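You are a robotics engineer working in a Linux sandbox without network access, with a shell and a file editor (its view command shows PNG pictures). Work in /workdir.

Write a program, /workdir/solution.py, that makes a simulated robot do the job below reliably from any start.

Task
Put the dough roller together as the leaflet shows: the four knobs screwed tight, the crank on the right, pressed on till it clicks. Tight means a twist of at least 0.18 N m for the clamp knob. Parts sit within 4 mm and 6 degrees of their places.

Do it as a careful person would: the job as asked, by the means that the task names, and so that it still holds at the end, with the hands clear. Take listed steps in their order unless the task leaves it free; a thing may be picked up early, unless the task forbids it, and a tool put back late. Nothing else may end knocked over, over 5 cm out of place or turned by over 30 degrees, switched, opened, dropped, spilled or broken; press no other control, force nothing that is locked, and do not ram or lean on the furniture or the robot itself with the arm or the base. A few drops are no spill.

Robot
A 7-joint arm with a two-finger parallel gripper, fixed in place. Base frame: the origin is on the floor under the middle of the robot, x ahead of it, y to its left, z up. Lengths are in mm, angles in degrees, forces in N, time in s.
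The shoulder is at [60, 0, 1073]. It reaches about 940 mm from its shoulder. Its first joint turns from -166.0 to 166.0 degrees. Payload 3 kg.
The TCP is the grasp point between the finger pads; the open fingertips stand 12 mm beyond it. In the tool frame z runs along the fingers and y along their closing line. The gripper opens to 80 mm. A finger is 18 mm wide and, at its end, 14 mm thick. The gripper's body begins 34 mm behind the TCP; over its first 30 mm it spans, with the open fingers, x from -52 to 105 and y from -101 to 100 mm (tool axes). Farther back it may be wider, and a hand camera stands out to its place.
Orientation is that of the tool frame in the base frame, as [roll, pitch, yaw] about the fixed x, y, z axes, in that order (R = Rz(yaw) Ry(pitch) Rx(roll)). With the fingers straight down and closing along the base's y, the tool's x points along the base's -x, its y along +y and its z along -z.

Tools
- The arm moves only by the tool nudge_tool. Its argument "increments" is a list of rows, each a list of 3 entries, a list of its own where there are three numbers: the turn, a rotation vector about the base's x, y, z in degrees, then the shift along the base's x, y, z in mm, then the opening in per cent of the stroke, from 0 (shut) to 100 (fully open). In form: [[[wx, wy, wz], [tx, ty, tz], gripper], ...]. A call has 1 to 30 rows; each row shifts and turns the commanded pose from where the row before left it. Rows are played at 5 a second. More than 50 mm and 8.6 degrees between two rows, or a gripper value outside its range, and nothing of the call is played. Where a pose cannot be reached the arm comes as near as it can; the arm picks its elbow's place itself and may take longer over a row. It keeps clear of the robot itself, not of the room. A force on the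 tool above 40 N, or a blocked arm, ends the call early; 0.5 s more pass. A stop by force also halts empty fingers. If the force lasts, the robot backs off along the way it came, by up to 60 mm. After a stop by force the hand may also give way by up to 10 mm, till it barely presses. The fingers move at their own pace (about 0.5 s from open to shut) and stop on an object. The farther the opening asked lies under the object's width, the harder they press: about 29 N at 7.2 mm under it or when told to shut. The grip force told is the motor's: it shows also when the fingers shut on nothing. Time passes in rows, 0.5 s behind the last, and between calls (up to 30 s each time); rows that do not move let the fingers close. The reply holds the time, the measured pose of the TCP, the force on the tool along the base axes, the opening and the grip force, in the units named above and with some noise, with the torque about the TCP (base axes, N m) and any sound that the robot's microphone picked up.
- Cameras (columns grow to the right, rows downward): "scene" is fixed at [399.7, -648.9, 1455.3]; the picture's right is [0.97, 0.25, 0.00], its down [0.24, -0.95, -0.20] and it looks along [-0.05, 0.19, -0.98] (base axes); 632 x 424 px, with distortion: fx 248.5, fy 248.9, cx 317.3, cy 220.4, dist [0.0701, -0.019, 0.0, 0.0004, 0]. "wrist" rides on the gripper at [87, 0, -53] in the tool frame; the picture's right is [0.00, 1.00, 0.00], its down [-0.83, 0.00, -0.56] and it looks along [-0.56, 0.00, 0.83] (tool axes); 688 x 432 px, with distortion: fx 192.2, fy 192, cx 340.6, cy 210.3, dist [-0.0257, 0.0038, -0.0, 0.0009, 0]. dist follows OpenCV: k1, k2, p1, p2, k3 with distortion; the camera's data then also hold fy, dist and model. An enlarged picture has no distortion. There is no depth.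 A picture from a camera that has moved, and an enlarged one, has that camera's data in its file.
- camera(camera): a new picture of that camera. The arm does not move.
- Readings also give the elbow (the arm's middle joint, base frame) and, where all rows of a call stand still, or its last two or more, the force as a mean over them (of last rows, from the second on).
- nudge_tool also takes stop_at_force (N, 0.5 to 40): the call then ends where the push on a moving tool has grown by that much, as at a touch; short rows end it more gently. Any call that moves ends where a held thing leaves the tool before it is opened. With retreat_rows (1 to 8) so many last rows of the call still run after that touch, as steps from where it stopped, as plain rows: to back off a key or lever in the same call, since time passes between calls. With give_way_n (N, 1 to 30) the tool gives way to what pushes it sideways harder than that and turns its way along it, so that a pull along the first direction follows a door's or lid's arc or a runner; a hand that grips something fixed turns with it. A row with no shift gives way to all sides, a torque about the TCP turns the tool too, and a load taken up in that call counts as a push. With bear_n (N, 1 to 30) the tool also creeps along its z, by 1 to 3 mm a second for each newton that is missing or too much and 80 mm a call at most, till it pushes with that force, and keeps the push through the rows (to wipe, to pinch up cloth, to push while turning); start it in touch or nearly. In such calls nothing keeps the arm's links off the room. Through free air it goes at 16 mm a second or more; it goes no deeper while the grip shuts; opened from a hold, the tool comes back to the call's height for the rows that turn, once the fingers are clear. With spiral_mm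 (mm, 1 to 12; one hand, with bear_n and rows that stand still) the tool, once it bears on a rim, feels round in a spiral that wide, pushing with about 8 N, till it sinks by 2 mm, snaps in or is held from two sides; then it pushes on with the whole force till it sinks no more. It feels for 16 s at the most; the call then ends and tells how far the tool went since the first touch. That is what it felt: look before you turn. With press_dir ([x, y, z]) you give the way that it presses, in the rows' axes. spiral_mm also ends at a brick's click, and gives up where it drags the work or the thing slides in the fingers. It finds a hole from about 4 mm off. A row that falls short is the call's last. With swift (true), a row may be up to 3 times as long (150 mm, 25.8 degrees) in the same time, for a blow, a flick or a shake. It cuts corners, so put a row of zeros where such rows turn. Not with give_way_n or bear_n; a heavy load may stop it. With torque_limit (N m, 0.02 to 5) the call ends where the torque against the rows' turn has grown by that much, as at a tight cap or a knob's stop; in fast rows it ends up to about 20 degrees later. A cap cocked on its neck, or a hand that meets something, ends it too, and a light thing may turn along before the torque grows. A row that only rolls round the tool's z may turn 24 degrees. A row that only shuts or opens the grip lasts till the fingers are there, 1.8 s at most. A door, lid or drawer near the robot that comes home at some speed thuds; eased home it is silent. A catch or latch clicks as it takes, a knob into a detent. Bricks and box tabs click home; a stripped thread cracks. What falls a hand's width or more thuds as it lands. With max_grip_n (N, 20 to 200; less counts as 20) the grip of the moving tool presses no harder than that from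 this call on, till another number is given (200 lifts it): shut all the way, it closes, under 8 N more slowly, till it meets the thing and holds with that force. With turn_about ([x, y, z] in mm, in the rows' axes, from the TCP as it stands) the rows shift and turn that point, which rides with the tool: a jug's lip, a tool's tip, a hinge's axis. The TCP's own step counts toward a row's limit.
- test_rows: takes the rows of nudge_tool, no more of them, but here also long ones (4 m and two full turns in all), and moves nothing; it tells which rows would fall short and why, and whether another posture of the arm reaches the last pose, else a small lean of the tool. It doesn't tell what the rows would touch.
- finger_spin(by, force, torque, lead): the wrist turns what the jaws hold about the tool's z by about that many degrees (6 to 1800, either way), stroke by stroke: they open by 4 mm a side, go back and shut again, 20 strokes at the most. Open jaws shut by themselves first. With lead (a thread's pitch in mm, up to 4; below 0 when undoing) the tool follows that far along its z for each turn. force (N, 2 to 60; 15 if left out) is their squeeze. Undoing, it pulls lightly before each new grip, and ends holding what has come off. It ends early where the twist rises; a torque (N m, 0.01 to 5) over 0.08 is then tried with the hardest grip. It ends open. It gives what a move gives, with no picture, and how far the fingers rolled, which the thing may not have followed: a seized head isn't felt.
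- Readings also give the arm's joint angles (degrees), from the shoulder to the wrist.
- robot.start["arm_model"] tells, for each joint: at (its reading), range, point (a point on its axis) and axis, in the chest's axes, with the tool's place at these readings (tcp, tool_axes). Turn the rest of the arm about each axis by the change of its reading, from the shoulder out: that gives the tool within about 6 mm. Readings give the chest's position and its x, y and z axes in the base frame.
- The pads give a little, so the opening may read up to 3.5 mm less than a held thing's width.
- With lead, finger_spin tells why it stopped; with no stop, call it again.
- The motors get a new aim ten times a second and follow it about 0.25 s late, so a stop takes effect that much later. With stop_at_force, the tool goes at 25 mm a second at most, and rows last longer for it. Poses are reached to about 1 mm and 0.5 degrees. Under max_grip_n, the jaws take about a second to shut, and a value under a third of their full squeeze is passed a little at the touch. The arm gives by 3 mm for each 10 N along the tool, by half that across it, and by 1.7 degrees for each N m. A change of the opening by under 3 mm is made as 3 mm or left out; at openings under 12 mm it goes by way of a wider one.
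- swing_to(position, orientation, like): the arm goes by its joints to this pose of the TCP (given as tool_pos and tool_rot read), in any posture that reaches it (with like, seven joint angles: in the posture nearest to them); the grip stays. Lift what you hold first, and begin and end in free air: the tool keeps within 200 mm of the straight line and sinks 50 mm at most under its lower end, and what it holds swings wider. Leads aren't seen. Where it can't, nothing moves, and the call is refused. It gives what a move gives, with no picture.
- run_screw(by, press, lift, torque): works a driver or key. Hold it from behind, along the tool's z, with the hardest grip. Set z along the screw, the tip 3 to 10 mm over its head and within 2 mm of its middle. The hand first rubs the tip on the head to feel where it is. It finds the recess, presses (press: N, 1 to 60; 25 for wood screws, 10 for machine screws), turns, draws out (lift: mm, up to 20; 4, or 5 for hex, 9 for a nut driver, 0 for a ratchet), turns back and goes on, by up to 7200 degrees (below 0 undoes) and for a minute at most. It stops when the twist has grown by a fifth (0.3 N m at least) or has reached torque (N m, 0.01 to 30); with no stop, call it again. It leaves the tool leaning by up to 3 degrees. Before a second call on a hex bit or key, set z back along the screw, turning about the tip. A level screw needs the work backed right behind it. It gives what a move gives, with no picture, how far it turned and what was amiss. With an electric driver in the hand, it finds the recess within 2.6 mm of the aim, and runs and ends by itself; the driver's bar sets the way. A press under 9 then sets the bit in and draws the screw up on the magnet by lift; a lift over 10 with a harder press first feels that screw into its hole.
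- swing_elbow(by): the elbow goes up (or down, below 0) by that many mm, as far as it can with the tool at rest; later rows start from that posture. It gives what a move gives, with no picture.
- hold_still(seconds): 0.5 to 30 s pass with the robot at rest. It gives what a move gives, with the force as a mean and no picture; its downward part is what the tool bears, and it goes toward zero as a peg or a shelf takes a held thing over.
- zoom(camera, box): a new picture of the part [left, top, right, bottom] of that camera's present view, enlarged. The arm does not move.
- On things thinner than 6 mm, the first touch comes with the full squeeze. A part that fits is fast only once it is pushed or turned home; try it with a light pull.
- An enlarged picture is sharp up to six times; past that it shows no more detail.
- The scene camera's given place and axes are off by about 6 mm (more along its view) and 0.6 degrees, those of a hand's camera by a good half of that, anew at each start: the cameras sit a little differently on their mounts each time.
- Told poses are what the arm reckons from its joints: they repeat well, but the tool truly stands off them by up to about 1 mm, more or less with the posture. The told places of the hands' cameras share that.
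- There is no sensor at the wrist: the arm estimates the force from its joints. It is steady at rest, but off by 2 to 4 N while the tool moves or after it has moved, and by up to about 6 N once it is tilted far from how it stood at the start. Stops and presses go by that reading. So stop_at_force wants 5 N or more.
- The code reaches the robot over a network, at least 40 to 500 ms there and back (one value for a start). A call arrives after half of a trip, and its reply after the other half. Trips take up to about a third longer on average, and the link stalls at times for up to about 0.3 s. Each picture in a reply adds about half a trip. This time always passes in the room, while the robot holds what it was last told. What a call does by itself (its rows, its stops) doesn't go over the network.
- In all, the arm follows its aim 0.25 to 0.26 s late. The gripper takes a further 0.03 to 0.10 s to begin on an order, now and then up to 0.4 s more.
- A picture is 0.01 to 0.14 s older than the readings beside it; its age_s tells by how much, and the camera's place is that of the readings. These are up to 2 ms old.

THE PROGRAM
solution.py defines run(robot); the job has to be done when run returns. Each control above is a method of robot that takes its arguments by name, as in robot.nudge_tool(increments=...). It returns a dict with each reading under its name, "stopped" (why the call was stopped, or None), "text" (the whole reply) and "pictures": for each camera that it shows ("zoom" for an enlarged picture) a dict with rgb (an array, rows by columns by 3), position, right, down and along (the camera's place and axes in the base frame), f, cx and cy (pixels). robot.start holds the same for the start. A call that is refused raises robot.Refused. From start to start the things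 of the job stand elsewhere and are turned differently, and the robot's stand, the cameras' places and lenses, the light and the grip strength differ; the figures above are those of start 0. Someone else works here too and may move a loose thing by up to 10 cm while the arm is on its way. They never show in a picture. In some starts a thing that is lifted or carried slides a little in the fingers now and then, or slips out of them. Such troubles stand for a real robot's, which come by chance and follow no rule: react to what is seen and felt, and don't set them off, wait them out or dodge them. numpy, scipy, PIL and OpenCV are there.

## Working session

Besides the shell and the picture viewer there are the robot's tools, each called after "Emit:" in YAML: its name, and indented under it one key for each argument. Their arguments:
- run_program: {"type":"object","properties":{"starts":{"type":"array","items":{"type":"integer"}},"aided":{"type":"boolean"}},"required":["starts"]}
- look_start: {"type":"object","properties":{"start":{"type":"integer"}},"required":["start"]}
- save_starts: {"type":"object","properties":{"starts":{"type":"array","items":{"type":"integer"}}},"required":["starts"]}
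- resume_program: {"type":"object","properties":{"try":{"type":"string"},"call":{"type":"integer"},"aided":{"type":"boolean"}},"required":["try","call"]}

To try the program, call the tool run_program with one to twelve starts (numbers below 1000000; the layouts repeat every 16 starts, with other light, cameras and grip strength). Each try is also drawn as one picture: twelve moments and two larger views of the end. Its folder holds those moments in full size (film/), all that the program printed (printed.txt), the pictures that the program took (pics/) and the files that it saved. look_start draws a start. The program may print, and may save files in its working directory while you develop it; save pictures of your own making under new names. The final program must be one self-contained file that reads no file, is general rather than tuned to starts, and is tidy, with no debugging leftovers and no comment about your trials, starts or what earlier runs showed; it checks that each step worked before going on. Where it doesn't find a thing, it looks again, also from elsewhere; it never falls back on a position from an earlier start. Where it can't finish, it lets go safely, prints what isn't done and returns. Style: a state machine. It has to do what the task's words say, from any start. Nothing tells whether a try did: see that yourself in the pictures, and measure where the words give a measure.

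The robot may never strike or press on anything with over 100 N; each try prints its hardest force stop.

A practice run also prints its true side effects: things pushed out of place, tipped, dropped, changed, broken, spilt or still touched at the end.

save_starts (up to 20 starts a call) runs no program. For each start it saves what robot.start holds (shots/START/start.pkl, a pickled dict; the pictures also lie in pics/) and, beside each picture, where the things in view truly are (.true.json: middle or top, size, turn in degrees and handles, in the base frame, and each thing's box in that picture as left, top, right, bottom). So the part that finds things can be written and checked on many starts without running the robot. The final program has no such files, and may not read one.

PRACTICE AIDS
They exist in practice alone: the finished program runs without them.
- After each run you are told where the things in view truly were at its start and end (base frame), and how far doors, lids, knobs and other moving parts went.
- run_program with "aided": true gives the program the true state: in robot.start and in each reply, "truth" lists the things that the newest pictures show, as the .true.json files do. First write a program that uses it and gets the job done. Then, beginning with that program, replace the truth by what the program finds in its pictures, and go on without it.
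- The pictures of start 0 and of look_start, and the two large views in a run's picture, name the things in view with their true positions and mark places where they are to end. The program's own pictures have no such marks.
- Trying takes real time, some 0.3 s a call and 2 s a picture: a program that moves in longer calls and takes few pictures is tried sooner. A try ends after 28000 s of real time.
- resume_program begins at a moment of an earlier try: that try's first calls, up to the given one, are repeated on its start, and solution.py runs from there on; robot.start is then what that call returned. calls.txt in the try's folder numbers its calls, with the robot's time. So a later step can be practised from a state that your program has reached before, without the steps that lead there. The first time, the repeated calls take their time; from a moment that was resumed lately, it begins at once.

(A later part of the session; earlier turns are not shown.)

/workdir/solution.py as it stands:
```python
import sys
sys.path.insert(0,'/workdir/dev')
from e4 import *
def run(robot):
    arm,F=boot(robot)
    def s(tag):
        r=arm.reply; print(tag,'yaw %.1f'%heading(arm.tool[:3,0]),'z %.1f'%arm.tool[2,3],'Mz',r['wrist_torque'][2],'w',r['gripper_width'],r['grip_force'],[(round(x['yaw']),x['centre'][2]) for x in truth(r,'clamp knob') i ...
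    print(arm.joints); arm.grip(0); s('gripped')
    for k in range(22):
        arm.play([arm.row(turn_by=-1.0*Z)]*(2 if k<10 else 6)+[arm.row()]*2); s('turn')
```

```bash
cd /workdir && ls src dev && cat build.py && cat src/a_geometry.py
```

```text
dev:
__pycache__
cal.pkl
cal2.pkl
core.py
crank.pkl
data.py
e1.py
e2.py
e3.py
e4.py
e5.py
e6.py
e7.py
e8.py
explore.py
handview.py
m.py
m1.py
m2.py
m3.py
meas.py
par.sh
t1.py
t_cal0.py
t_cal1.py
t_col0.py
t_col1.py
t_det.py
t_frame.py
t_ik.py
t_near.py
t_surv.py
xlib.py

src:
a_geometry.py
b_parts.py
c_vision.py
d_search.py
e_arm.py
f_scene.py
z_debug.py
"""build.py [experiment.py]: concatenates src/*.py into dev/core.py; solution.py becomes that, or the experiment"""
import sys,glob
core=''.join(open(f).read() for f in sorted(glob.glob('/workdir/src/[a-z]_*.py')))
open('/workdir/dev/core.py','w').write(core)
if sys.argv[1:]!=['-']:
    open('/workdir/solution.py','w').write(open(sys.argv[1]).read() if sys.argv[1:] else core)
import functools
import itertools
from collections import Counter, namedtuple

import cv2
import numpy as np
from scipy.spatial.transform import Rotation

# --------------------------------------------------------------------------
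# Poses (4 x 4 matrices; mm and degrees)
# --------------------------------------------------------------------------

X, Y, Z = np.eye(3)


def unit(v):
    return np.asarray(v, float) / np.linalg.norm(v)


def turn(axis, degrees):
    return Rotation.from_rotvec(np.asarray(axis, float) * degrees, degrees=True).as_matrix()


def rotvec(R):
    return Rotation.from_matrix(R).as_rotvec(degrees=True)


def pose(p=(0, 0, 0), R=np.eye(3)):
    T = np.eye(4)
    T[:3, :3], T[:3, 3] = R, p
    return T


def inv(T):
    return pose(-T[:3, :3].T @ T[:3, 3], T[:3, :3].T)


def apply(T, P):
    return np.asarray(P, float) @ T[:3, :3].T + T[:3, 3]


def shifted(T, d):
    return pose(T[:3, 3] + d, T[:3, :3])


def heading(v):
    return np.degrees(np.arctan2(v[1], v[0]))


def angle_between(a, b):
    return np.degrees(np.arccos(np.clip(unit(a) @ unit(b), -1, 1)))


def apart(A, B):
    """How far two poses differ, in mm and in degrees."""
    cosine = ((A[:3, :3] * B[:3, :3]).sum() - 1) / 2
    return np.linalg.norm(A[:3, 3] - B[:3, 3]), np.degrees(np.arccos(np.clip(cosine, -1, 1)))


def across(v):
    """A direction square to v."""
    return unit(np.cross(v, np.eye(3)[np.argmin(np.abs(v))]))


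def about(point, R):
    """The move that turns by R about a point."""
    return pose(point - R @ point, R)


def ring(count):
    a = (np.arange(count) + 0.5) * 2 * np.pi / count
    return np.cos(a)[:, None], np.sin(a)[:, None]


def spread(lo, hi, step):
    count = max(1, int(round(abs(hi - lo) / step)))
    return lo + (np.arange(count) + 0.5) * (hi - lo) / count


# --------------------------------------------------------------------------
# Shapes: solids to hide and bump into, edges to fit, skin to match in colour
# --------------------------------------------------------------------------

Thing = namedtuple("Thing", "shape pose")


class Shape:
    def __init__(self, name, step=3.0, colour=None):
        self.name, self.step, self.colour = name, step, colour
        self.boxes, self.cylinders, self.flanks = [], [], []
        self.rests, self.twins = [], []     # the ways in which it can lie; moves that leave it looking alike
        self.edges = np.zeros((0, 14))      # point, tangent, two face normals, weight, group
        self.skin = np.zeros((0, 8))        # point, normal, colour, area

    def add_edges(self, P, T, n1, n2, weight):
        rows = np.zeros((len(P), 14))
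        rows[:, :3], rows[:, 3:6], rows[:, 6:9], rows[:, 9:12], rows[:, 12] = P, T, n1, n2, weight
        rows[:, 13] = self.edges[-1, 13] + 1 if len(self.edges) else 0
        self.edges = np.vstack([self.edges, rows])

    def add_skin(self, P, N, colour, area):
        rows = np.zeros((len(P), 8))
        rows[:, :3], rows[:, 3:6], rows[:, 6], rows[:, 7] = P, N, -1 if colour is None else colour, area / len(P)
        self.skin = np.vstack([self.skin, rows])

    def line(self, a, b, n1, n2, weight=1.0):
        a, b = np.array(a, float), np.array(b, float)
        s = spread(0, 1, self.step / np.linalg.norm(b - a))[:, None]
        self.add_edges(a + s * (b - a), unit(b - a), n1, n2, weight)

    def circle(self, centre, normal, radius, weight=1.0, rim=False, step=None):
        """A circle on a face; a rim is also seen from the side."""
        u = np.roll(np.abs(normal), 1)
        v = np.cross(normal, u)
        c, s = ring(int(2 * np.pi * radius / (step or self.step)) + 4)
        out = c * u + s * v
        self.add_edges(centre + radius * out, c * v - s * u, normal, out if rim else normal, weight)

    def box(self, lo, hi, colour=None, weight=1.0, foot=None):
        """A box; foot is the weight of its lowest edges if they differ."""
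        ends = np.array([lo, hi], float)
        self.boxes.append(ends)
        for k, (i, j) in enumerate(((1, 2), (2, 0), (0, 1))):
            for a, b in itertools.product((0, 1), repeat=2):
                pts = ends.copy()
                pts[:, i], pts[:, j] = ends[a, i], ends[b, j]
                w = foot if foot is not None and pts[1, 2] == ends[0, 2] else weight
                if w:
                    self.line(*pts, np.eye(3)[i] * (2 * a - 1), np.eye(3)[j] * (2 * b - 1), w)
            grid = np.array(list(itertools.product(spread(*ends[:, i], 2 * self.step),
                                                   spread(*ends[:, j], 2 * self.step))))
            for side in (0, 1):
                P = np.zeros((len(grid), 3))
                P[:, k], P[:, [i, j]] = ends[side, k], grid
                self.add_skin(P, np.eye(3)[k] * (2 * side - 1), colour, np.prod((ends[1] - ends[0])[[i, j]]))

    def cylinder(self, a, b, radius, colour=None, weight=1.0, rims=(1.0, 1.0)):
        """A cylinder from a to b along one of the axes."""
        a, b = np.array(a, float), np.array(b, float)
        axis = unit(b - a)
        self.cylinders.append((a, b, radius))
        if weight:
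            self.flanks.append((a, b, radius, weight))
        u = np.roll(np.abs(axis), 1)
        c, s = ring(max(6, int(np.pi * radius / self.step)))
        out = c * u + s * np.cross(axis, u)
        length = np.linalg.norm(b - a)
        steps, radii = spread(0, length, 2 * self.step), spread(0, radius, 2 * self.step)
        for t in steps:
            self.add_skin(a + t * axis + radius * out, out, colour, 2 * np.pi * radius * length / len(steps))
        for end, normal, w in ((a, -axis, rims[0]), (b, axis, rims[1])):
            for r in radii:
                self.add_skin(end + r * out, normal, colour, 2 * np.pi * r * radius / len(radii))
            if w:
                self.circle(end, normal, radius, w, rim=True)

    def cut(self, centre, axis, radius):
        """Takes the edges and the skin away where a round groove or hole runs."""
        def outside(P):
            return np.linalg.norm(np.cross(P[:, :3] - centre, axis), axis=1) > radius
        self.edges = self.edges[outside(self.edges)]
        self.skin[~outside(self.skin), 6] = -1

    def outline(self, eye):
        """Edge points that face the eye: points, tangents, weights, outward normals, groups."""
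        E = self.edges
        look = eye - E[:, :3]
        look /= np.linalg.norm(look, axis=1)[:, None]
        f1, f2 = (look * E[:, 6:9]).sum(1), (look * E[:, 9:12]).sum(1)
        border = (f1 > 0.03) != (f2 > 0.03)
        out = np.where(border[:, None], E[:, 6:9] + E[:, 9:12], 0)
        rows = [np.c_[E[:, :6], E[:, 12] * np.where(border, 1, 0.7), out, E[:, 13]][np.maximum(f1, f2) > 0.03]]
        for k, (a, b, radius, weight) in enumerate(self.flanks):
            axis = unit(b - a)
            d = eye - a - axis * ((eye - a) @ axis)
            far = np.linalg.norm(d)
            if far > 1.3 * radius:
                c = radius / far
                s = spread(0, 1, self.step / np.linalg.norm(b - a))[:, None]
                for side in (-1, 1):
                    n = (c * d + side * np.sqrt(1 - c * c) * np.cross(axis, d)) / far
                    rest = np.r_[axis, weight, n, -1 - k]
                    rows.append(np.c_[a + s * (b - a) + radius * n, np.tile(rest, (len(s), 1))])
        return np.vstack(rows)

    def hides(self, eye, P, grow):
        """Which points lie in or behind the solids, these grown by so much."""
        D = P - eye
        D = np.where(np.abs(D) < 1e-9, 1e-9, D)
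        hidden = np.zeros(len(P), bool)
        for lo, hi in self.boxes:
            t0, t1 = (lo - grow - eye) / D, (hi + grow - eye) / D
            near, far = np.minimum(t0, t1).max(1), np.maximum(t0, t1).min(1)
            hidden |= (near < far) & (near < 1) & (far > 0)
        for a, b, radius in self.cylinders:
            length = np.linalg.norm(b - a)
            axis = (b - a) / length
            e0, de = (eye - a) @ axis, D @ axis
            t0, t1 = (-grow - e0) / de, (length + grow - e0) / de
            o, d = eye - a - e0 * axis, D - de[:, None] * axis
            dd, od = (d * d).sum(1) + 1e-9, d @ o
            disc = od * od - dd * (o @ o - (radius + grow) ** 2)
            root = np.sqrt(np.maximum(disc, 0))
            near = np.maximum(np.minimum(t0, t1), (-od - root) / dd)
            far = np.minimum(np.maximum(t0, t1), (-od + root) / dd)
            hidden |= (disc > 0) & (near < far) & (near < 1) & (far > 0)
        return hidden

    def distance(self, P):
        """How far each point is from the solids; below zero inside."""
        best = np.full(len(P), np.inf)
        gaps = [np.maximum(lo - P, P - hi) for lo, hi in self.boxes]
        for a, b, radius in self.cylinders:
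            length = np.linalg.norm(b - a)
            along = (P - a) @ (b - a) / length
            across = np.sqrt(np.maximum(((P - a) ** 2).sum(1) - along ** 2, 0))
            gaps.append(np.c_[across - radius, np.maximum(-along, along - length)])
        for g in gaps:
            best = np.minimum(best, np.linalg.norm(np.maximum(g, 0), axis=1) + np.minimum(g.max(1), 0))
        return best

    def probe(self):
        """Points all over it, for telling how near it comes to something."""
        box_corners = [c for box in self.boxes for c in itertools.product(*box.T)]
        return np.vstack([self.skin[:, :3], self.edges[:, :3], np.reshape(box_corners, (-1, 3))])

    def bounds(self):
        return np.array([self.probe.min(0), self.probe.max(0)])

    def radius(self):
        return np.linalg.norm(self.bounds[1] - self.bounds[0]) / 2


def middle(thing):
    return apply(thing.pose, thing.shape.bounds.mean(0))


def corners(thing):
    return apply(thing.pose, list(itertools.product(*thing.shape.bounds.T)))


def lowest(thing):
    return (thing.shape.probe @ thing.pose[2, :3]).min() + thing.pose[2, 3]


def gap(thing, others, far):
    """How near a thing comes to the others, or far if that is less; below zero where they overlap."""
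    centre = middle(thing)
    for other in others:
        if np.linalg.norm(centre - middle(other)) < thing.shape.radius + other.shape.radius + far:
            for a, b in ((thing, other), (other, thing)):
                P = apply(inv(b.pose) @ a.pose, a.shape.probe)
                P = P[((P > b.shape.bounds[0] - far) & (P < b.shape.bounds[1] + far)).all(1)]
                if len(P):
                    far = min(far, b.shape.distance(P).min())
    return far


def overlap(a, b, depth=4.0):
    """Whether one of two things reaches that deep into the other."""
    def inside(a, b):
        P = a.shape.skin[:, :3] - depth * a.shape.skin[:, 3:6]
        return b.shape.distance(apply(inv(b.pose) @ a.pose, P)).min() < 0
    return gap(a, [b], 1.0) < 1.0 and (inside(a, b) or inside(b, a))
```

```bash
cd /workdir && cat src/b_parts.py src/e_arm.py src/z_debug.py
```

```text
# --------------------------------------------------------------------------
# The dough roller's parts and the things around them
# --------------------------------------------------------------------------

RED, CREAM, BLACK, STEEL, WOOD, BRASS, LABEL, PAPER, MIRROR, EDGE = range(10)

WALL_X, STUD_Y = 88.0, 27.0         # the studs stand at +-WALL_X, +-STUD_Y in the frame
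SHAFT_Z, STUD_TOP = 74.5, 144.0     # heights over the frame's foot
TALL_H, TOP_H, KNOB_H = 42.0, 20.0, 20.0
BOARD_H = 8.0
COLLAR_X, SHAFT_END = 103.0, 117.0  # along the drive roller, from its middle
CRANK_THROW, HUB_LENGTH = 56.0, 20.3


def rest_on(shape, R, height, yaws):
    """Notes a way in which the shape can lie: its axes, its origin's height and the headings that differ."""
    shape.rests.append((R, height, yaws))


def make_frame():
    """Origin under its middle, the label at -y, so that its right side is +x."""
    s = Shape("frame", 4.0, RED)
    s.box((-109.8, -69.8, 2), (109.8, 69.8, 18.3), RED, weight=0.4, foot=0.15)
    for x in (-WALL_X, WALL_X):
        s.box((x - 7.9, -37.8, 21.2), (x + 7.9, 37.8, SHAFT_Z), RED, foot=0.4)
        s.cut((x, 0, SHAFT_Z), X, 7.0)
        for y in (-STUD_Y, STUD_Y):
            s.cylinder((x, y, SHAFT_Z), (x, y, STUD_TOP - 1), 3.87, weight=0.3, rims=(0, 0))
            s.circle(np.array([x, y, STUD_TOP]), Z, 3.0, step=1.2)
    s.skin = s.skin[~((np.abs(s.skin[:, 0]) < 63) & (np.abs(s.skin[:, 1] + 54) < 11) & (s.skin[:, 5] > 0))]
    for y in (-58.5, -49.5):
        s.add_skin(np.c_[spread(-58, 58, 4.0), np.full((29, 2), (y, 21.3))], Z, LABEL, 1200.0)
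    corners = [(-60.2, -61.3, 21.3), (60.2, -61.3, 21.3), (60.2, -46.8, 21.3), (-60.2, -46.8, 21.3)]
    for k in range(4):
        s.line(corners[k - 1], corners[k], Z, Z, 2.0)
    rest_on(s, np.eye(3), 0, range(0, 360, 12))
    return s


def make_roller(name, drive):
    """Along x; the drive roller has its collar and its long end at +x."""
    s = Shape(name, 3.0, STEEL)
    s.cylinder((-76.4, 0, 0), (76.4, 0, 0), 20.0, STEEL, rims=(2.0, 2.0))
    s.cylinder((-98.4, 0, 0), (-78, 0, 0), 6.0, STEEL, weight=0.4, rims=(2.0, 0))
    if drive:
        s.cylinder((78, 0, 0), (99.2, 0, 0), 6.0, STEEL, weight=0.4, rims=(0, 0))
        s.cylinder((99.2, 0, 0), (COLLAR_X, 0, 0), 9.6, BRASS, rims=(2.0, 2.0))
        s.cylinder((COLLAR_X, 0, 0), (SHAFT_END - 0.8, 0, 0), 6.0, STEEL, weight=0.4, rims=(0, 2.0))
    else:
        s.cylinder((78, 0, 0), (98.4, 0, 0), 6.0, STEEL, weight=0.4, rims=(0, 2.0))
    rest_on(s, np.eye(3), 23, range(0, 360 if drive else 180, 10))
    s.twins = [pose(R=turn(Z, 180))] if drive else []
    return s


def make_block(name, height, colour, grooves):
    """Origin in its middle, its length along y; grooves tells on which of its z faces they run."""
    s, h = Shape(name, 2.0, colour), height / 2 - 0.1
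    s.box((-7.9, -37.85, -h), (7.9, 37.85, h), colour)
    for side in grooves:
        s.cut((0, 0, side * h), X, 7.0)
        a = np.radians(spread(0, 180, 22.5))[:, None]
        for face in (-1, 1):
            s.line((-7.9, face * 6.5, side * h), (7.9, face * 6.5, side * h), side * Z, side * Z, 0.7)
            s.add_edges(face * 7.9 * X + side * h * Z + 6.4 * (np.cos(a) * Y - side * np.sin(a) * Z),
                        np.sin(a) * Y + side * np.cos(a) * Z, face * X, face * X, 1.0)
    for y in (-STUD_Y, STUD_Y):
        on_face = np.abs(s.skin[:, 5]) > 0.5
        s.skin[on_face & (np.hypot(s.skin[:, 0], s.skin[:, 1] - y) < 5.8), 6] = -1
        for side in (-1, 1):
            s.circle(np.array([0, y, side * h]), side * Z, 4.6, 1.5, step=1.8)
    rest_on(s, np.eye(3), height / 2, range(0, 180, 12))
    rest_on(s, turn(Y, 90), 8, range(0, 360 // len(grooves), 12))
    rest_on(s, turn(X, 90), 38, range(0, 360 // len(grooves), 15))
    if len(grooves) == 1:
        rest_on(s, turn(Y, 180), height / 2, range(0, 180, 12))
        s.twins = [pose(R=turn(Y, 180))]
    return s


def make_knob():
    """Origin in its middle; the threaded hole opens towards -z."""
    s = Shape("knob", 1.6, BLACK)
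    s.cylinder((0, 0, -4.5), (0, 0, 8.5), 12.5, BLACK, rims=(0.6, 0.6))
    s.cylinder((0, 0, -10), (0, 0, -4.5), 8.5, BLACK, weight=0.3, rims=(0.3, 0))
    s.circle(10 * Z, Z, 11.3)
    s.circle(-10 * Z, -Z, 4.2)
    rest_on(s, np.eye(3), KNOB_H / 2, [0])
    rest_on(s, turn(Y, 180), KNOB_H / 2, [0])
    rest_on(s, turn(Y, 90), 12.5, range(0, 360, 20))
    s.twins = [pose(R=turn(Y, 180))]
    return s


def make_crank():
    """Origin in the socket's mouth, z along hub and handle, x along the arm."""
    s = Shape("crank", 2.0, STEEL)
    s.cylinder((0, 0, 0), (0, 0, HUB_LENGTH), 12.0, STEEL)
    s.circle(np.zeros(3), -Z, 7.0, 0.5)
    s.box((11, -7.3, 14.2), (63.7, 7.3, 19.0), MIRROR)
    s.cylinder((CRANK_THROW, 0, 30), (CRANK_THROW, 0, 68), 9.95, WOOD, rims=(0, 0))
    s.cylinder((CRANK_THROW, 0, 68), (CRANK_THROW, 0, 70.5), 8.6, WOOD, weight=0, rims=(0, 0.6))
    s.cylinder((CRANK_THROW, 0, 19), (CRANK_THROW, 0, 30), 8.0, WOOD, weight=0, rims=(0, 0))
    rest_on(s, np.eye(3), 4, range(0, 360, 15))
    for side in (-90, 90):
        rest_on(s, turn(X, side), 12, range(0, 360, 12))
    s.twins = [about(10 * Z, turn(axis, angle)) for axis in (X, Z) for angle in (-11, 11)]
    return s


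def make_board():
    """The parts board with the peg and the rest for the crank."""
    s = Shape("board", 6.0, WOOD)
    s.box((-105, -125, 0), (105, 125, BOARD_H - 0.5), WOOD, foot=0.3)
    s.step = 1.5
    s.cylinder((75, 30, BOARD_H), (75, 30, 20), 5.0, rims=(0, 1.0))
    s.box((63, 80, BOARD_H), (87, 92, 22), foot=0)
    rest_on(s, np.eye(3), 0, range(0, 360, 10))
    s.twins = [pose(R=turn(Z, 180))]
    return s


def make_slab(name, lo, hi):
    s = Shape(name, 12.0)
    s.box(lo, hi)
    return s


def make_leaflet():
    """The leaflet stands like a tent; only its rough place matters."""
    s = Shape("leaflet", 12.0, PAPER)
    for side in (-1, 1):
        face = [(-210, 96 * side, 1), (210, 96 * side, 1), (210, 0, 265), (-210, 0, 265)]
        for k in range(4):
            s.line(face[k - 1], face[k], *[(0, 0.94 * side, 0.34)] * 2)
    for z in spread(0, 265, 38):
        half = 97 * (1 - z / 265)
        s.boxes.append(np.array([(-212, -half - 7, z - 19), (212, half + 7, z + 19)]))
        for side in (-1, 1):
            row = np.c_[spread(-210, 210, 30), np.full((14, 2), (side * (half + 8), z))]
            s.add_skin(row, (0, 0.94 * side, 0.34), PAPER, 420 * 40.0)
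    rest_on(s, np.eye(3), 0, range(0, 180, 10))
    return s


@functools.lru_cache(None)
def make_hand(opening, whole=False):
    """The gripper in the tool frame; whole adds the camera and the arm's last link."""
    s, y = Shape("hand"), opening / 2
    for lo, hi in (((-9, y, -9), (9, y + 14.5, 12)), ((-10, y + 5, -24), (10, y + 22, -9)),
                   ((-10.5, y, -34), (10.5, y + 26.5, -24))):
        s.boxes += [np.array([lo, hi]), np.array([hi, lo]) * (1, -1, 1)]
    s.boxes += [((-20, -102, -55), (20, 102, -34)), ((-27, -104, -80), (27, 104, -55)),
                ((-32, -104, -145), (32, 104, -80)), ((-54, -24, -92), (-25, 24, -47))]
    if whole:
        s.boxes += [((68, -14, -85), (108, 14, -45)), ((20, -14, -105), (85, 14, -60)),
                    ((-48, -48, -260), (48, 48, -105))]
    s.boxes = [np.sort(np.array(b, float), axis=0) for b in s.boxes]
    return s


FRAME = make_frame()
DRIVE, PLAIN = make_roller("drive roller", True), make_roller("plain roller", False)
TALL = make_block("tall block", TALL_H, CREAM, (-1, 1))
TOP = make_block("top block", TOP_H, RED, (-1,))
KNOB, CRANK = make_knob(), make_crank()
BOARD, LEAFLET = make_board(), make_leaflet()
CRADLE = make_slab("cradle", (-135, -90, 0), (135, 90, BOARD_H - 1))
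WRIST = make_slab("wrist", (-55, -55, -55), (55, 55, 55))
ROLLERS = (DRIVE, PLAIN)


# --------------------------------------------------------------------------
# How the parts go together, and how they can be held and put down
# --------------------------------------------------------------------------

# seats: where its origin ends, in the frame's axes; turns: the ways round that fit; way: the way out of the seat;
# mouth: how far out it comes free; stop: how far out a straight push ends; early: how far out it may be let go.
Joint = namedtuple("Joint", "seats turns way mouth stop early")


def rolls(axis, first=np.eye(3)):
    return [turn(axis, angle) @ first for angle in range(0, 360, 15)]


def on_walls(height, ys=(0,)):
    return [np.array([x, y, height]) for x in (-WALL_X, WALL_X) for y in ys]


UPPER_SHAFT_Z = SHAFT_Z + TALL_H
STUD_FREE = STUD_TOP - UPPER_SHAFT_Z - TOP_H
JOINTS = {      # in the leaflet's order
    DRIVE: Joint([SHAFT_Z * Z], rolls(X), Z, 22.0, 0, 0),
    TALL: Joint(on_walls(SHAFT_Z + TALL_H / 2), [np.eye(3), turn(X, 180), turn(Y, 180), turn(Z, 180)],
                Z, STUD_TOP - SHAFT_Z, 0, 36),
    PLAIN: Joint([UPPER_SHAFT_Z * Z], rolls(X) + rolls(X, turn(Z, 180)), Z, 22.0, 0, 0),
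    TOP: Joint(on_walls(UPPER_SHAFT_Z + TOP_H / 2), [np.eye(3), turn(Z, 180)], Z, STUD_FREE + TOP_H, 0, 19),
    KNOB: Joint(on_walls(UPPER_SHAFT_Z + TOP_H + KNOB_H / 2, (-STUD_Y, STUD_Y)), rolls(Z),
                Z, STUD_FREE, STUD_FREE - 0.8, 0),
    CRANK: Joint([np.array([COLLAR_X, 0, SHAFT_Z])], rolls(X, turn(Y, 90)), X, SHAFT_END - COLLAR_X, 0, 0)}

# How a part may be let go on the table, the best first: an axis of it, its angle to the vertical, the slack.
STANDS = {DRIVE: [(X, 90, 6)], PLAIN: [(X, 90, 6)],
          TALL: [(Z, 0, 10), (Z, 180, 10), (X, 0, 25), (X, 180, 25), (Y, 0, 4), (Y, 180, 4)],
          TOP: [(Z, 0, 20), (X, 0, 25), (X, 180, 25), (Z, 180, 20), (Y, 0, 4), (Y, 180, 4)],
          KNOB: [(Z, 0, 22), (Z, 90, 16), (Z, 180, 25)],
          CRANK: [(Y, 0, 16), (Y, 180, 16)]}

Grip = namedtuple("Grip", "tool width cost")      # the tool's pose in the part's axes


def grip_at(point, closing, approach, width, cost):
    return [Grip(pose(point, np.c_[np.cross(y, approach), y, approach]), width, cost) for y in (closing, -closing)]


def flat_grips(centre, size, axis, cost):
    """Grips on two opposite faces of a box, from all sides and to several depths."""
    grips, closing = [], np.eye(3)[axis]
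    for angle in range(0, 360, 15):
        approach = turn(closing, angle) @ across(closing)
        edge = (np.array(size) / 2 / (np.abs(approach) + 1e-9)).min()
        for depth, extra in ((7, 0.1), (4, 0), (1, 0.6), (-2, 1.3)):
            grips += grip_at(centre - (edge - depth) * approach, closing, approach, size[axis], cost + extra)
    return grips


def round_grips(centre, axis, width, leans, backs, cost, step=15):
    """Grips across a cylinder; leans maps the angles towards its axis to their cost, backs the TCP's distances."""
    grips = []
    for angle in np.arange(0, 360, step):
        square = turn(axis, angle) @ across(axis)
        for (lean, a), (back, b) in itertools.product(leans.items(), backs.items()):
            approach = square * np.cos(np.radians(lean)) + axis * np.sin(np.radians(lean))
            grips += grip_at(centre - back * approach, np.cross(axis, square), approach, width, cost + a + b)
    return grips


@functools.lru_cache(None)
def grips_of(shape):
    if shape in ROLLERS:
        leans = {a: abs(a) / 40 for a in np.arange(-30, 31, 7.5)}
        return [grip for x in (0, -15, 15)
                for grip in round_grips(x * X, X, 40, leans, {2: 0, 6: 0.6}, abs(x) / 12, 7.5)]
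    if shape is KNOB:
        return round_grips(2 * Z, Z, 25.5, {a: 0 for a in range(-90, 91, 15)}, {4: 0, 7: 0.6}, 0, 22.5)
    if shape is CRANK:
        leans = {a: abs(a) / 60 for a in range(-90, 46, 15)}
        return ([grip for z in (40, 47, 54, 61)
                 for grip in round_grips(np.array([CRANK_THROW, 0, z]), Z, 20, leans, {2: 0, 6: 0.6}, (z - 40) / 25)]
                + flat_grips(np.array([29, 0, 16.6]), (8, 14.6, 4.8), 2, 2.0))
    height = TALL_H if shape is TALL else TOP_H
    return (flat_grips(0 * Y, (16, 76, height), 0, 0) + flat_grips(0 * Y, (16, 76, height), 1, 0.5)
            + [grip for y in (-14, 14) for grip in flat_grips(y * Y, (16, 48, height), 0, 1.0)])


# --------------------------------------------------------------------------
# The arm
# --------------------------------------------------------------------------

UPPER_ARM, FOREARM = np.array([82.5, 0, 316]), np.array([-82.5, 0, 384])
WRIST_TO_TCP = np.array([-88.0, 0, 207])
STROKE = 80.0
STILL = (np.zeros(3), np.zeros(3))      # a row that doesn't move


def pointing_down(yaw, tilt=0.0):
    """Tool axes with the camera looking towards yaw; tilt lifts the camera and draws the fingers back."""
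    return turn(Z, yaw) @ np.diag([-1.0, 1, -1]) @ turn(Y, tilt)


class Arm:
    def __init__(self, robot):
        self.robot = robot
        model = robot.start["arm_model"]
        self.shoulder = np.add(robot.start["chest position"], model["point"][0])
        self.limits = np.array(model["range"])
        self.lens, self.correction = robot.start["pictures"]["wrist"], np.eye(4)
        self.wait(0.5)
        self.aim, self.opening = self.tool, self.width
        self.mount = inv(self.tool) @ camera_pose(self.whole_picture("wrist"))

    def take(self, reply):
        self.reply = reply
        self.tool = pose(reply["tool_pos"], Rotation.from_euler("xyz", reply["tool_rot"], degrees=True).as_matrix())
        self.joints, self.width = np.array(reply["joint angles"]), reply["gripper_width"]
        return not reply["stopped"]

    def azimuth(self, p):
        return heading(p - self.shoulder)

    def links(self, q):
        """The wrist's middle and the tool's pose at these joint angles."""
        R = turn(Z, q[0]) @ turn(Y, q[1]) @ turn(Z, q[2])
        elbow = self.shoulder + R @ UPPER_ARM
        R = R @ turn(Y, q[3])
        wrist = elbow + R @ FOREARM
        R = R @ turn(Z, q[4]) @ turn(Y, q[5])
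        return wrist, pose(wrist + R @ WRIST_TO_TCP, R @ turn(Z, q[6]))

    def posture(self, T, near=None):
        """Easy joint angles for a tool pose and how awkward they are, or (None, inf) if out of reach."""
        q7 = np.radians(np.tile(np.arange(self.limits[6, 0] + 6, self.limits[6, 1] - 5, 4.0), 2))
        branch = np.repeat([1, -1], len(q7) // 2)
        c, s, z6 = np.cos(q7)[:, None], np.sin(q7)[:, None], T[:3, 2]
        x6, y6 = c * T[:3, 0] - s * T[:3, 1], s * T[:3, 0] + c * T[:3, 1]
        d = T[:3, 3] - WRIST_TO_TCP[2] * z6 - WRIST_TO_TCP[0] * x6 - self.shoulder
        a, b = np.linalg.norm(UPPER_ARM), np.linalg.norm(FOREARM)
        bend = ((d * d).sum(1) - a * a - b * b) / (2 * a * b)
        if bend.min() > 0.98:
            return None, np.inf
        q4 = np.arccos(np.clip(bend, -1, 1)) + np.radians(angle_between(UPPER_ARM, FOREARM))
        c, s = np.cos(q4), np.sin(q4)
        vx = c * UPPER_ARM[0] - s * UPPER_ARM[2] + FOREARM[0]
        vz = s * UPPER_ARM[0] + c * UPPER_ARM[2] + FOREARM[2]
        dx, dz = (d * x6).sum(1), d @ z6
        lean = vz / np.hypot(dx, dz)
        q6 = np.arctan2(-dx, dz) + branch * np.arccos(np.clip(lean, -1, 1))
        z4 = np.cos(q6)[:, None] * z6 - np.sin(q6)[:, None] * x6
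        x4 = (d - vz[:, None] * z4) / vx[:, None]
        y4 = np.cross(z4, x4)
        q5 = np.arctan2(-(y6 * x4).sum(1), (y6 * y4).sum(1))
        z3 = c[:, None] * z4 - s[:, None] * x4
        ahead = np.where((z3[:, :2] * d[:, :2]).sum(1) >= 0, 1, -1)
        q1, q2 = np.arctan2(ahead * z3[:, 1], ahead * z3[:, 0]), ahead * np.arccos(np.clip(z3[:, 2], -1, 1))
        y2 = np.c_[-np.sin(q1), np.cos(q1), 0 * q1]
        q3 = np.arctan2((np.cross(y2, y4) * z3).sum(1), (y2 * y4).sum(1))
        q = np.degrees(np.c_[q1, q2, q3, q4, q5, (q6 + np.pi / 2) % (2 * np.pi) - np.pi / 2, q7])
        room = np.minimum(q - self.limits[:, 0], self.limits[:, 1] - q)
        room[:, 3] = np.minimum(room[:, 3], q[:, 3] - 33)
        cost = (np.clip(1 - room / 25, 0, None) ** 2).sum(1) * 3 + (q[:, 2] / 70) ** 2 + (q[:, 4] / 120) ** 2
        cost[(bend > 0.98) | (np.abs(lean) > 1) | (room.min(1) < 5) | (y4[:, 2] ** 2 > 0.6)] = np.inf
        best = np.argmin(cost if near is None else cost + (((q - near) / 40) ** 2).sum(1))
        return (q[best], cost[best]) if np.isfinite(cost[best]) else (None, np.inf)

    def wait(self, seconds):
        self.take(self.robot.hold_still(seconds=seconds))

    def play(self, steps, **options):
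        """Plays rows of (turn, shift); true if nothing stopped them."""
        stroke = float(np.clip(self.opening / STROKE * 100, 0, 100))
        rows = [[list(map(float, spin)), list(map(float, shift)), stroke] for spin, shift in steps]
        done = self.take(self.robot.nudge_tool(increments=rows, **options))
        for spin, shift in steps:
            self.aim = moved(self.aim, np.r_[shift, np.radians(spin)])
        if not done or options.keys() & {"give_way_n", "bear_n"}:
            self.aim = self.tool
        return done

    def line(self, T, step=40.0, rest=1, **options):
        """Goes straight to T, by so many mm a row."""
        d = difference(T, self.aim)
        shift, spin = d[:3], np.degrees(d[3:])
        count = int(np.clip(np.ceil(max(np.linalg.norm(shift) / step, np.linalg.norm(spin) / 7)), 1, 30 - rest))
        return self.play([(spin / count, shift / count)] * count + [STILL] * rest, **options)

    def settle(self, T):
        """Goes to T through free air, and makes up for what the arm falls short of it."""
        done = self.line(T, step=12.0)
        for _ in range(2):
            mm, degrees = apart(T, self.tool)
            if done and (mm > 0.8 or degrees > 0.6):
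                self.aim = self.tool
                done = self.line(T)
        return done

    def swing(self, T, q):
        """Goes to T by the joints; where that is refused, along the same way in rows."""
        angles = Rotation.from_matrix(T[:3, :3]).as_euler("xyz", degrees=True)
        try:
            done = self.take(self.robot.swing_to(position=T[:3, 3].tolist(), orientation=angles.tolist(),
                                                 like=q.tolist()))
        except self.robot.Refused:
            log("swing refused")  # dbg
            way = [self.links(between)[1] for between in self.joint_path(self.joints, q, 25)[1:-1]]
            return all(self.line(between, rest=0) for between in [*way, T]) and self.settle(T)
        self.aim = T if done else self.tool
        return done

    @staticmethod
    def joint_path(start, end, step):
        span = np.abs((end - start) * (2, 2, 2, 2, 1, 1, 0.7)).max()
        return np.linspace(start, end, int(span / step) + 2)

    def grip(self, opening):
        self.opening = min(opening, STROKE)
        self.play([STILL] * 2)

    def spin(self, **order):
        done = self.take(self.robot.finger_spin(**order))
        self.aim, self.opening = self.tool, self.width
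        return done

    def heard(self, *sounds):
        return any(sound in line for line in self.reply["text"].splitlines() if line.startswith("heard")
                   for sound in sounds)

    def whole_picture(self, camera):
        rows, columns = self.robot.start["pictures"][camera]["rgb"].shape[:2]
        return self.robot.zoom(camera=camera, box=[0, 0, columns, rows])["pictures"]["zoom"]

    def look(self, P=None, margin=12.0, held=()):
        """An enlarged picture from the hand's camera that takes in the points P."""
        size = np.array(self.lens["rgb"].shape[1::-1])
        lo, hi = 0 * size, size
        if P is not None:
            q = apply(inv(self.tool @ self.mount @ self.correction), P)
            depth = np.maximum(q[:, 2:], 20)
            uv = self.lens["f"] * q[:, :2] / depth
            uv *= 1 + self.lens["dist"][0] * np.minimum((uv ** 2).sum(1, keepdims=True) / self.lens["f"] ** 2, 4)
            uv += (self.lens["cx"], self.lens["cy"])
            pad = margin * self.lens["f"] / depth
            lo, hi = np.clip((uv - pad).min(0), 0, size), np.clip((uv + pad).max(0), 0, size)
        half = size / 2 * np.clip(((hi - lo) / size).max(), 1 / 6, 1)
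        centre = np.clip((lo + hi) / 2, half, size - half)
        box = np.clip(np.round(np.r_[centre - half, centre + half]), 0, np.r_[size, size])
        picture = self.robot.zoom(camera="wrist", box=box.astype(int).tolist())["pictures"]["zoom"]
        tool = camera_pose(picture) @ inv(self.mount)
        riders = [Thing(make_hand(round(self.width)), np.eye(4)), *held]
        return View(picture, self.correction, tool, [Thing(shape, tool @ T) for shape, T in riders])


def log(*items):  # dbg
    def text(x):  # dbg
        if isinstance(x, Support): return "s%.2f/m%.0f/n%d" % x  # dbg
        if isinstance(x, np.ndarray) and x.shape == (4, 4): return "[%.1f %.1f %.1f | %.1f %.1f %.1f]" % (*x[:3, 3], *Rotation.from_matrix(x[:3, :3]).as_euler("xyz", degrees=True))  # dbg
        if isinstance(x, (np.ndarray, list, tuple)): return "(" + " ".join(map(text, x)) + ")"  # dbg
        return "%.2f" % x if isinstance(x, (float, np.floating)) else str(x)  # dbg
    LOG.append(" ".join(map(text, items)))  # dbg
    if ECHO: print(LOG[-1], file=ECHO[0], flush=True)  # dbg
LOG, ECHO = [], []  # dbg
```

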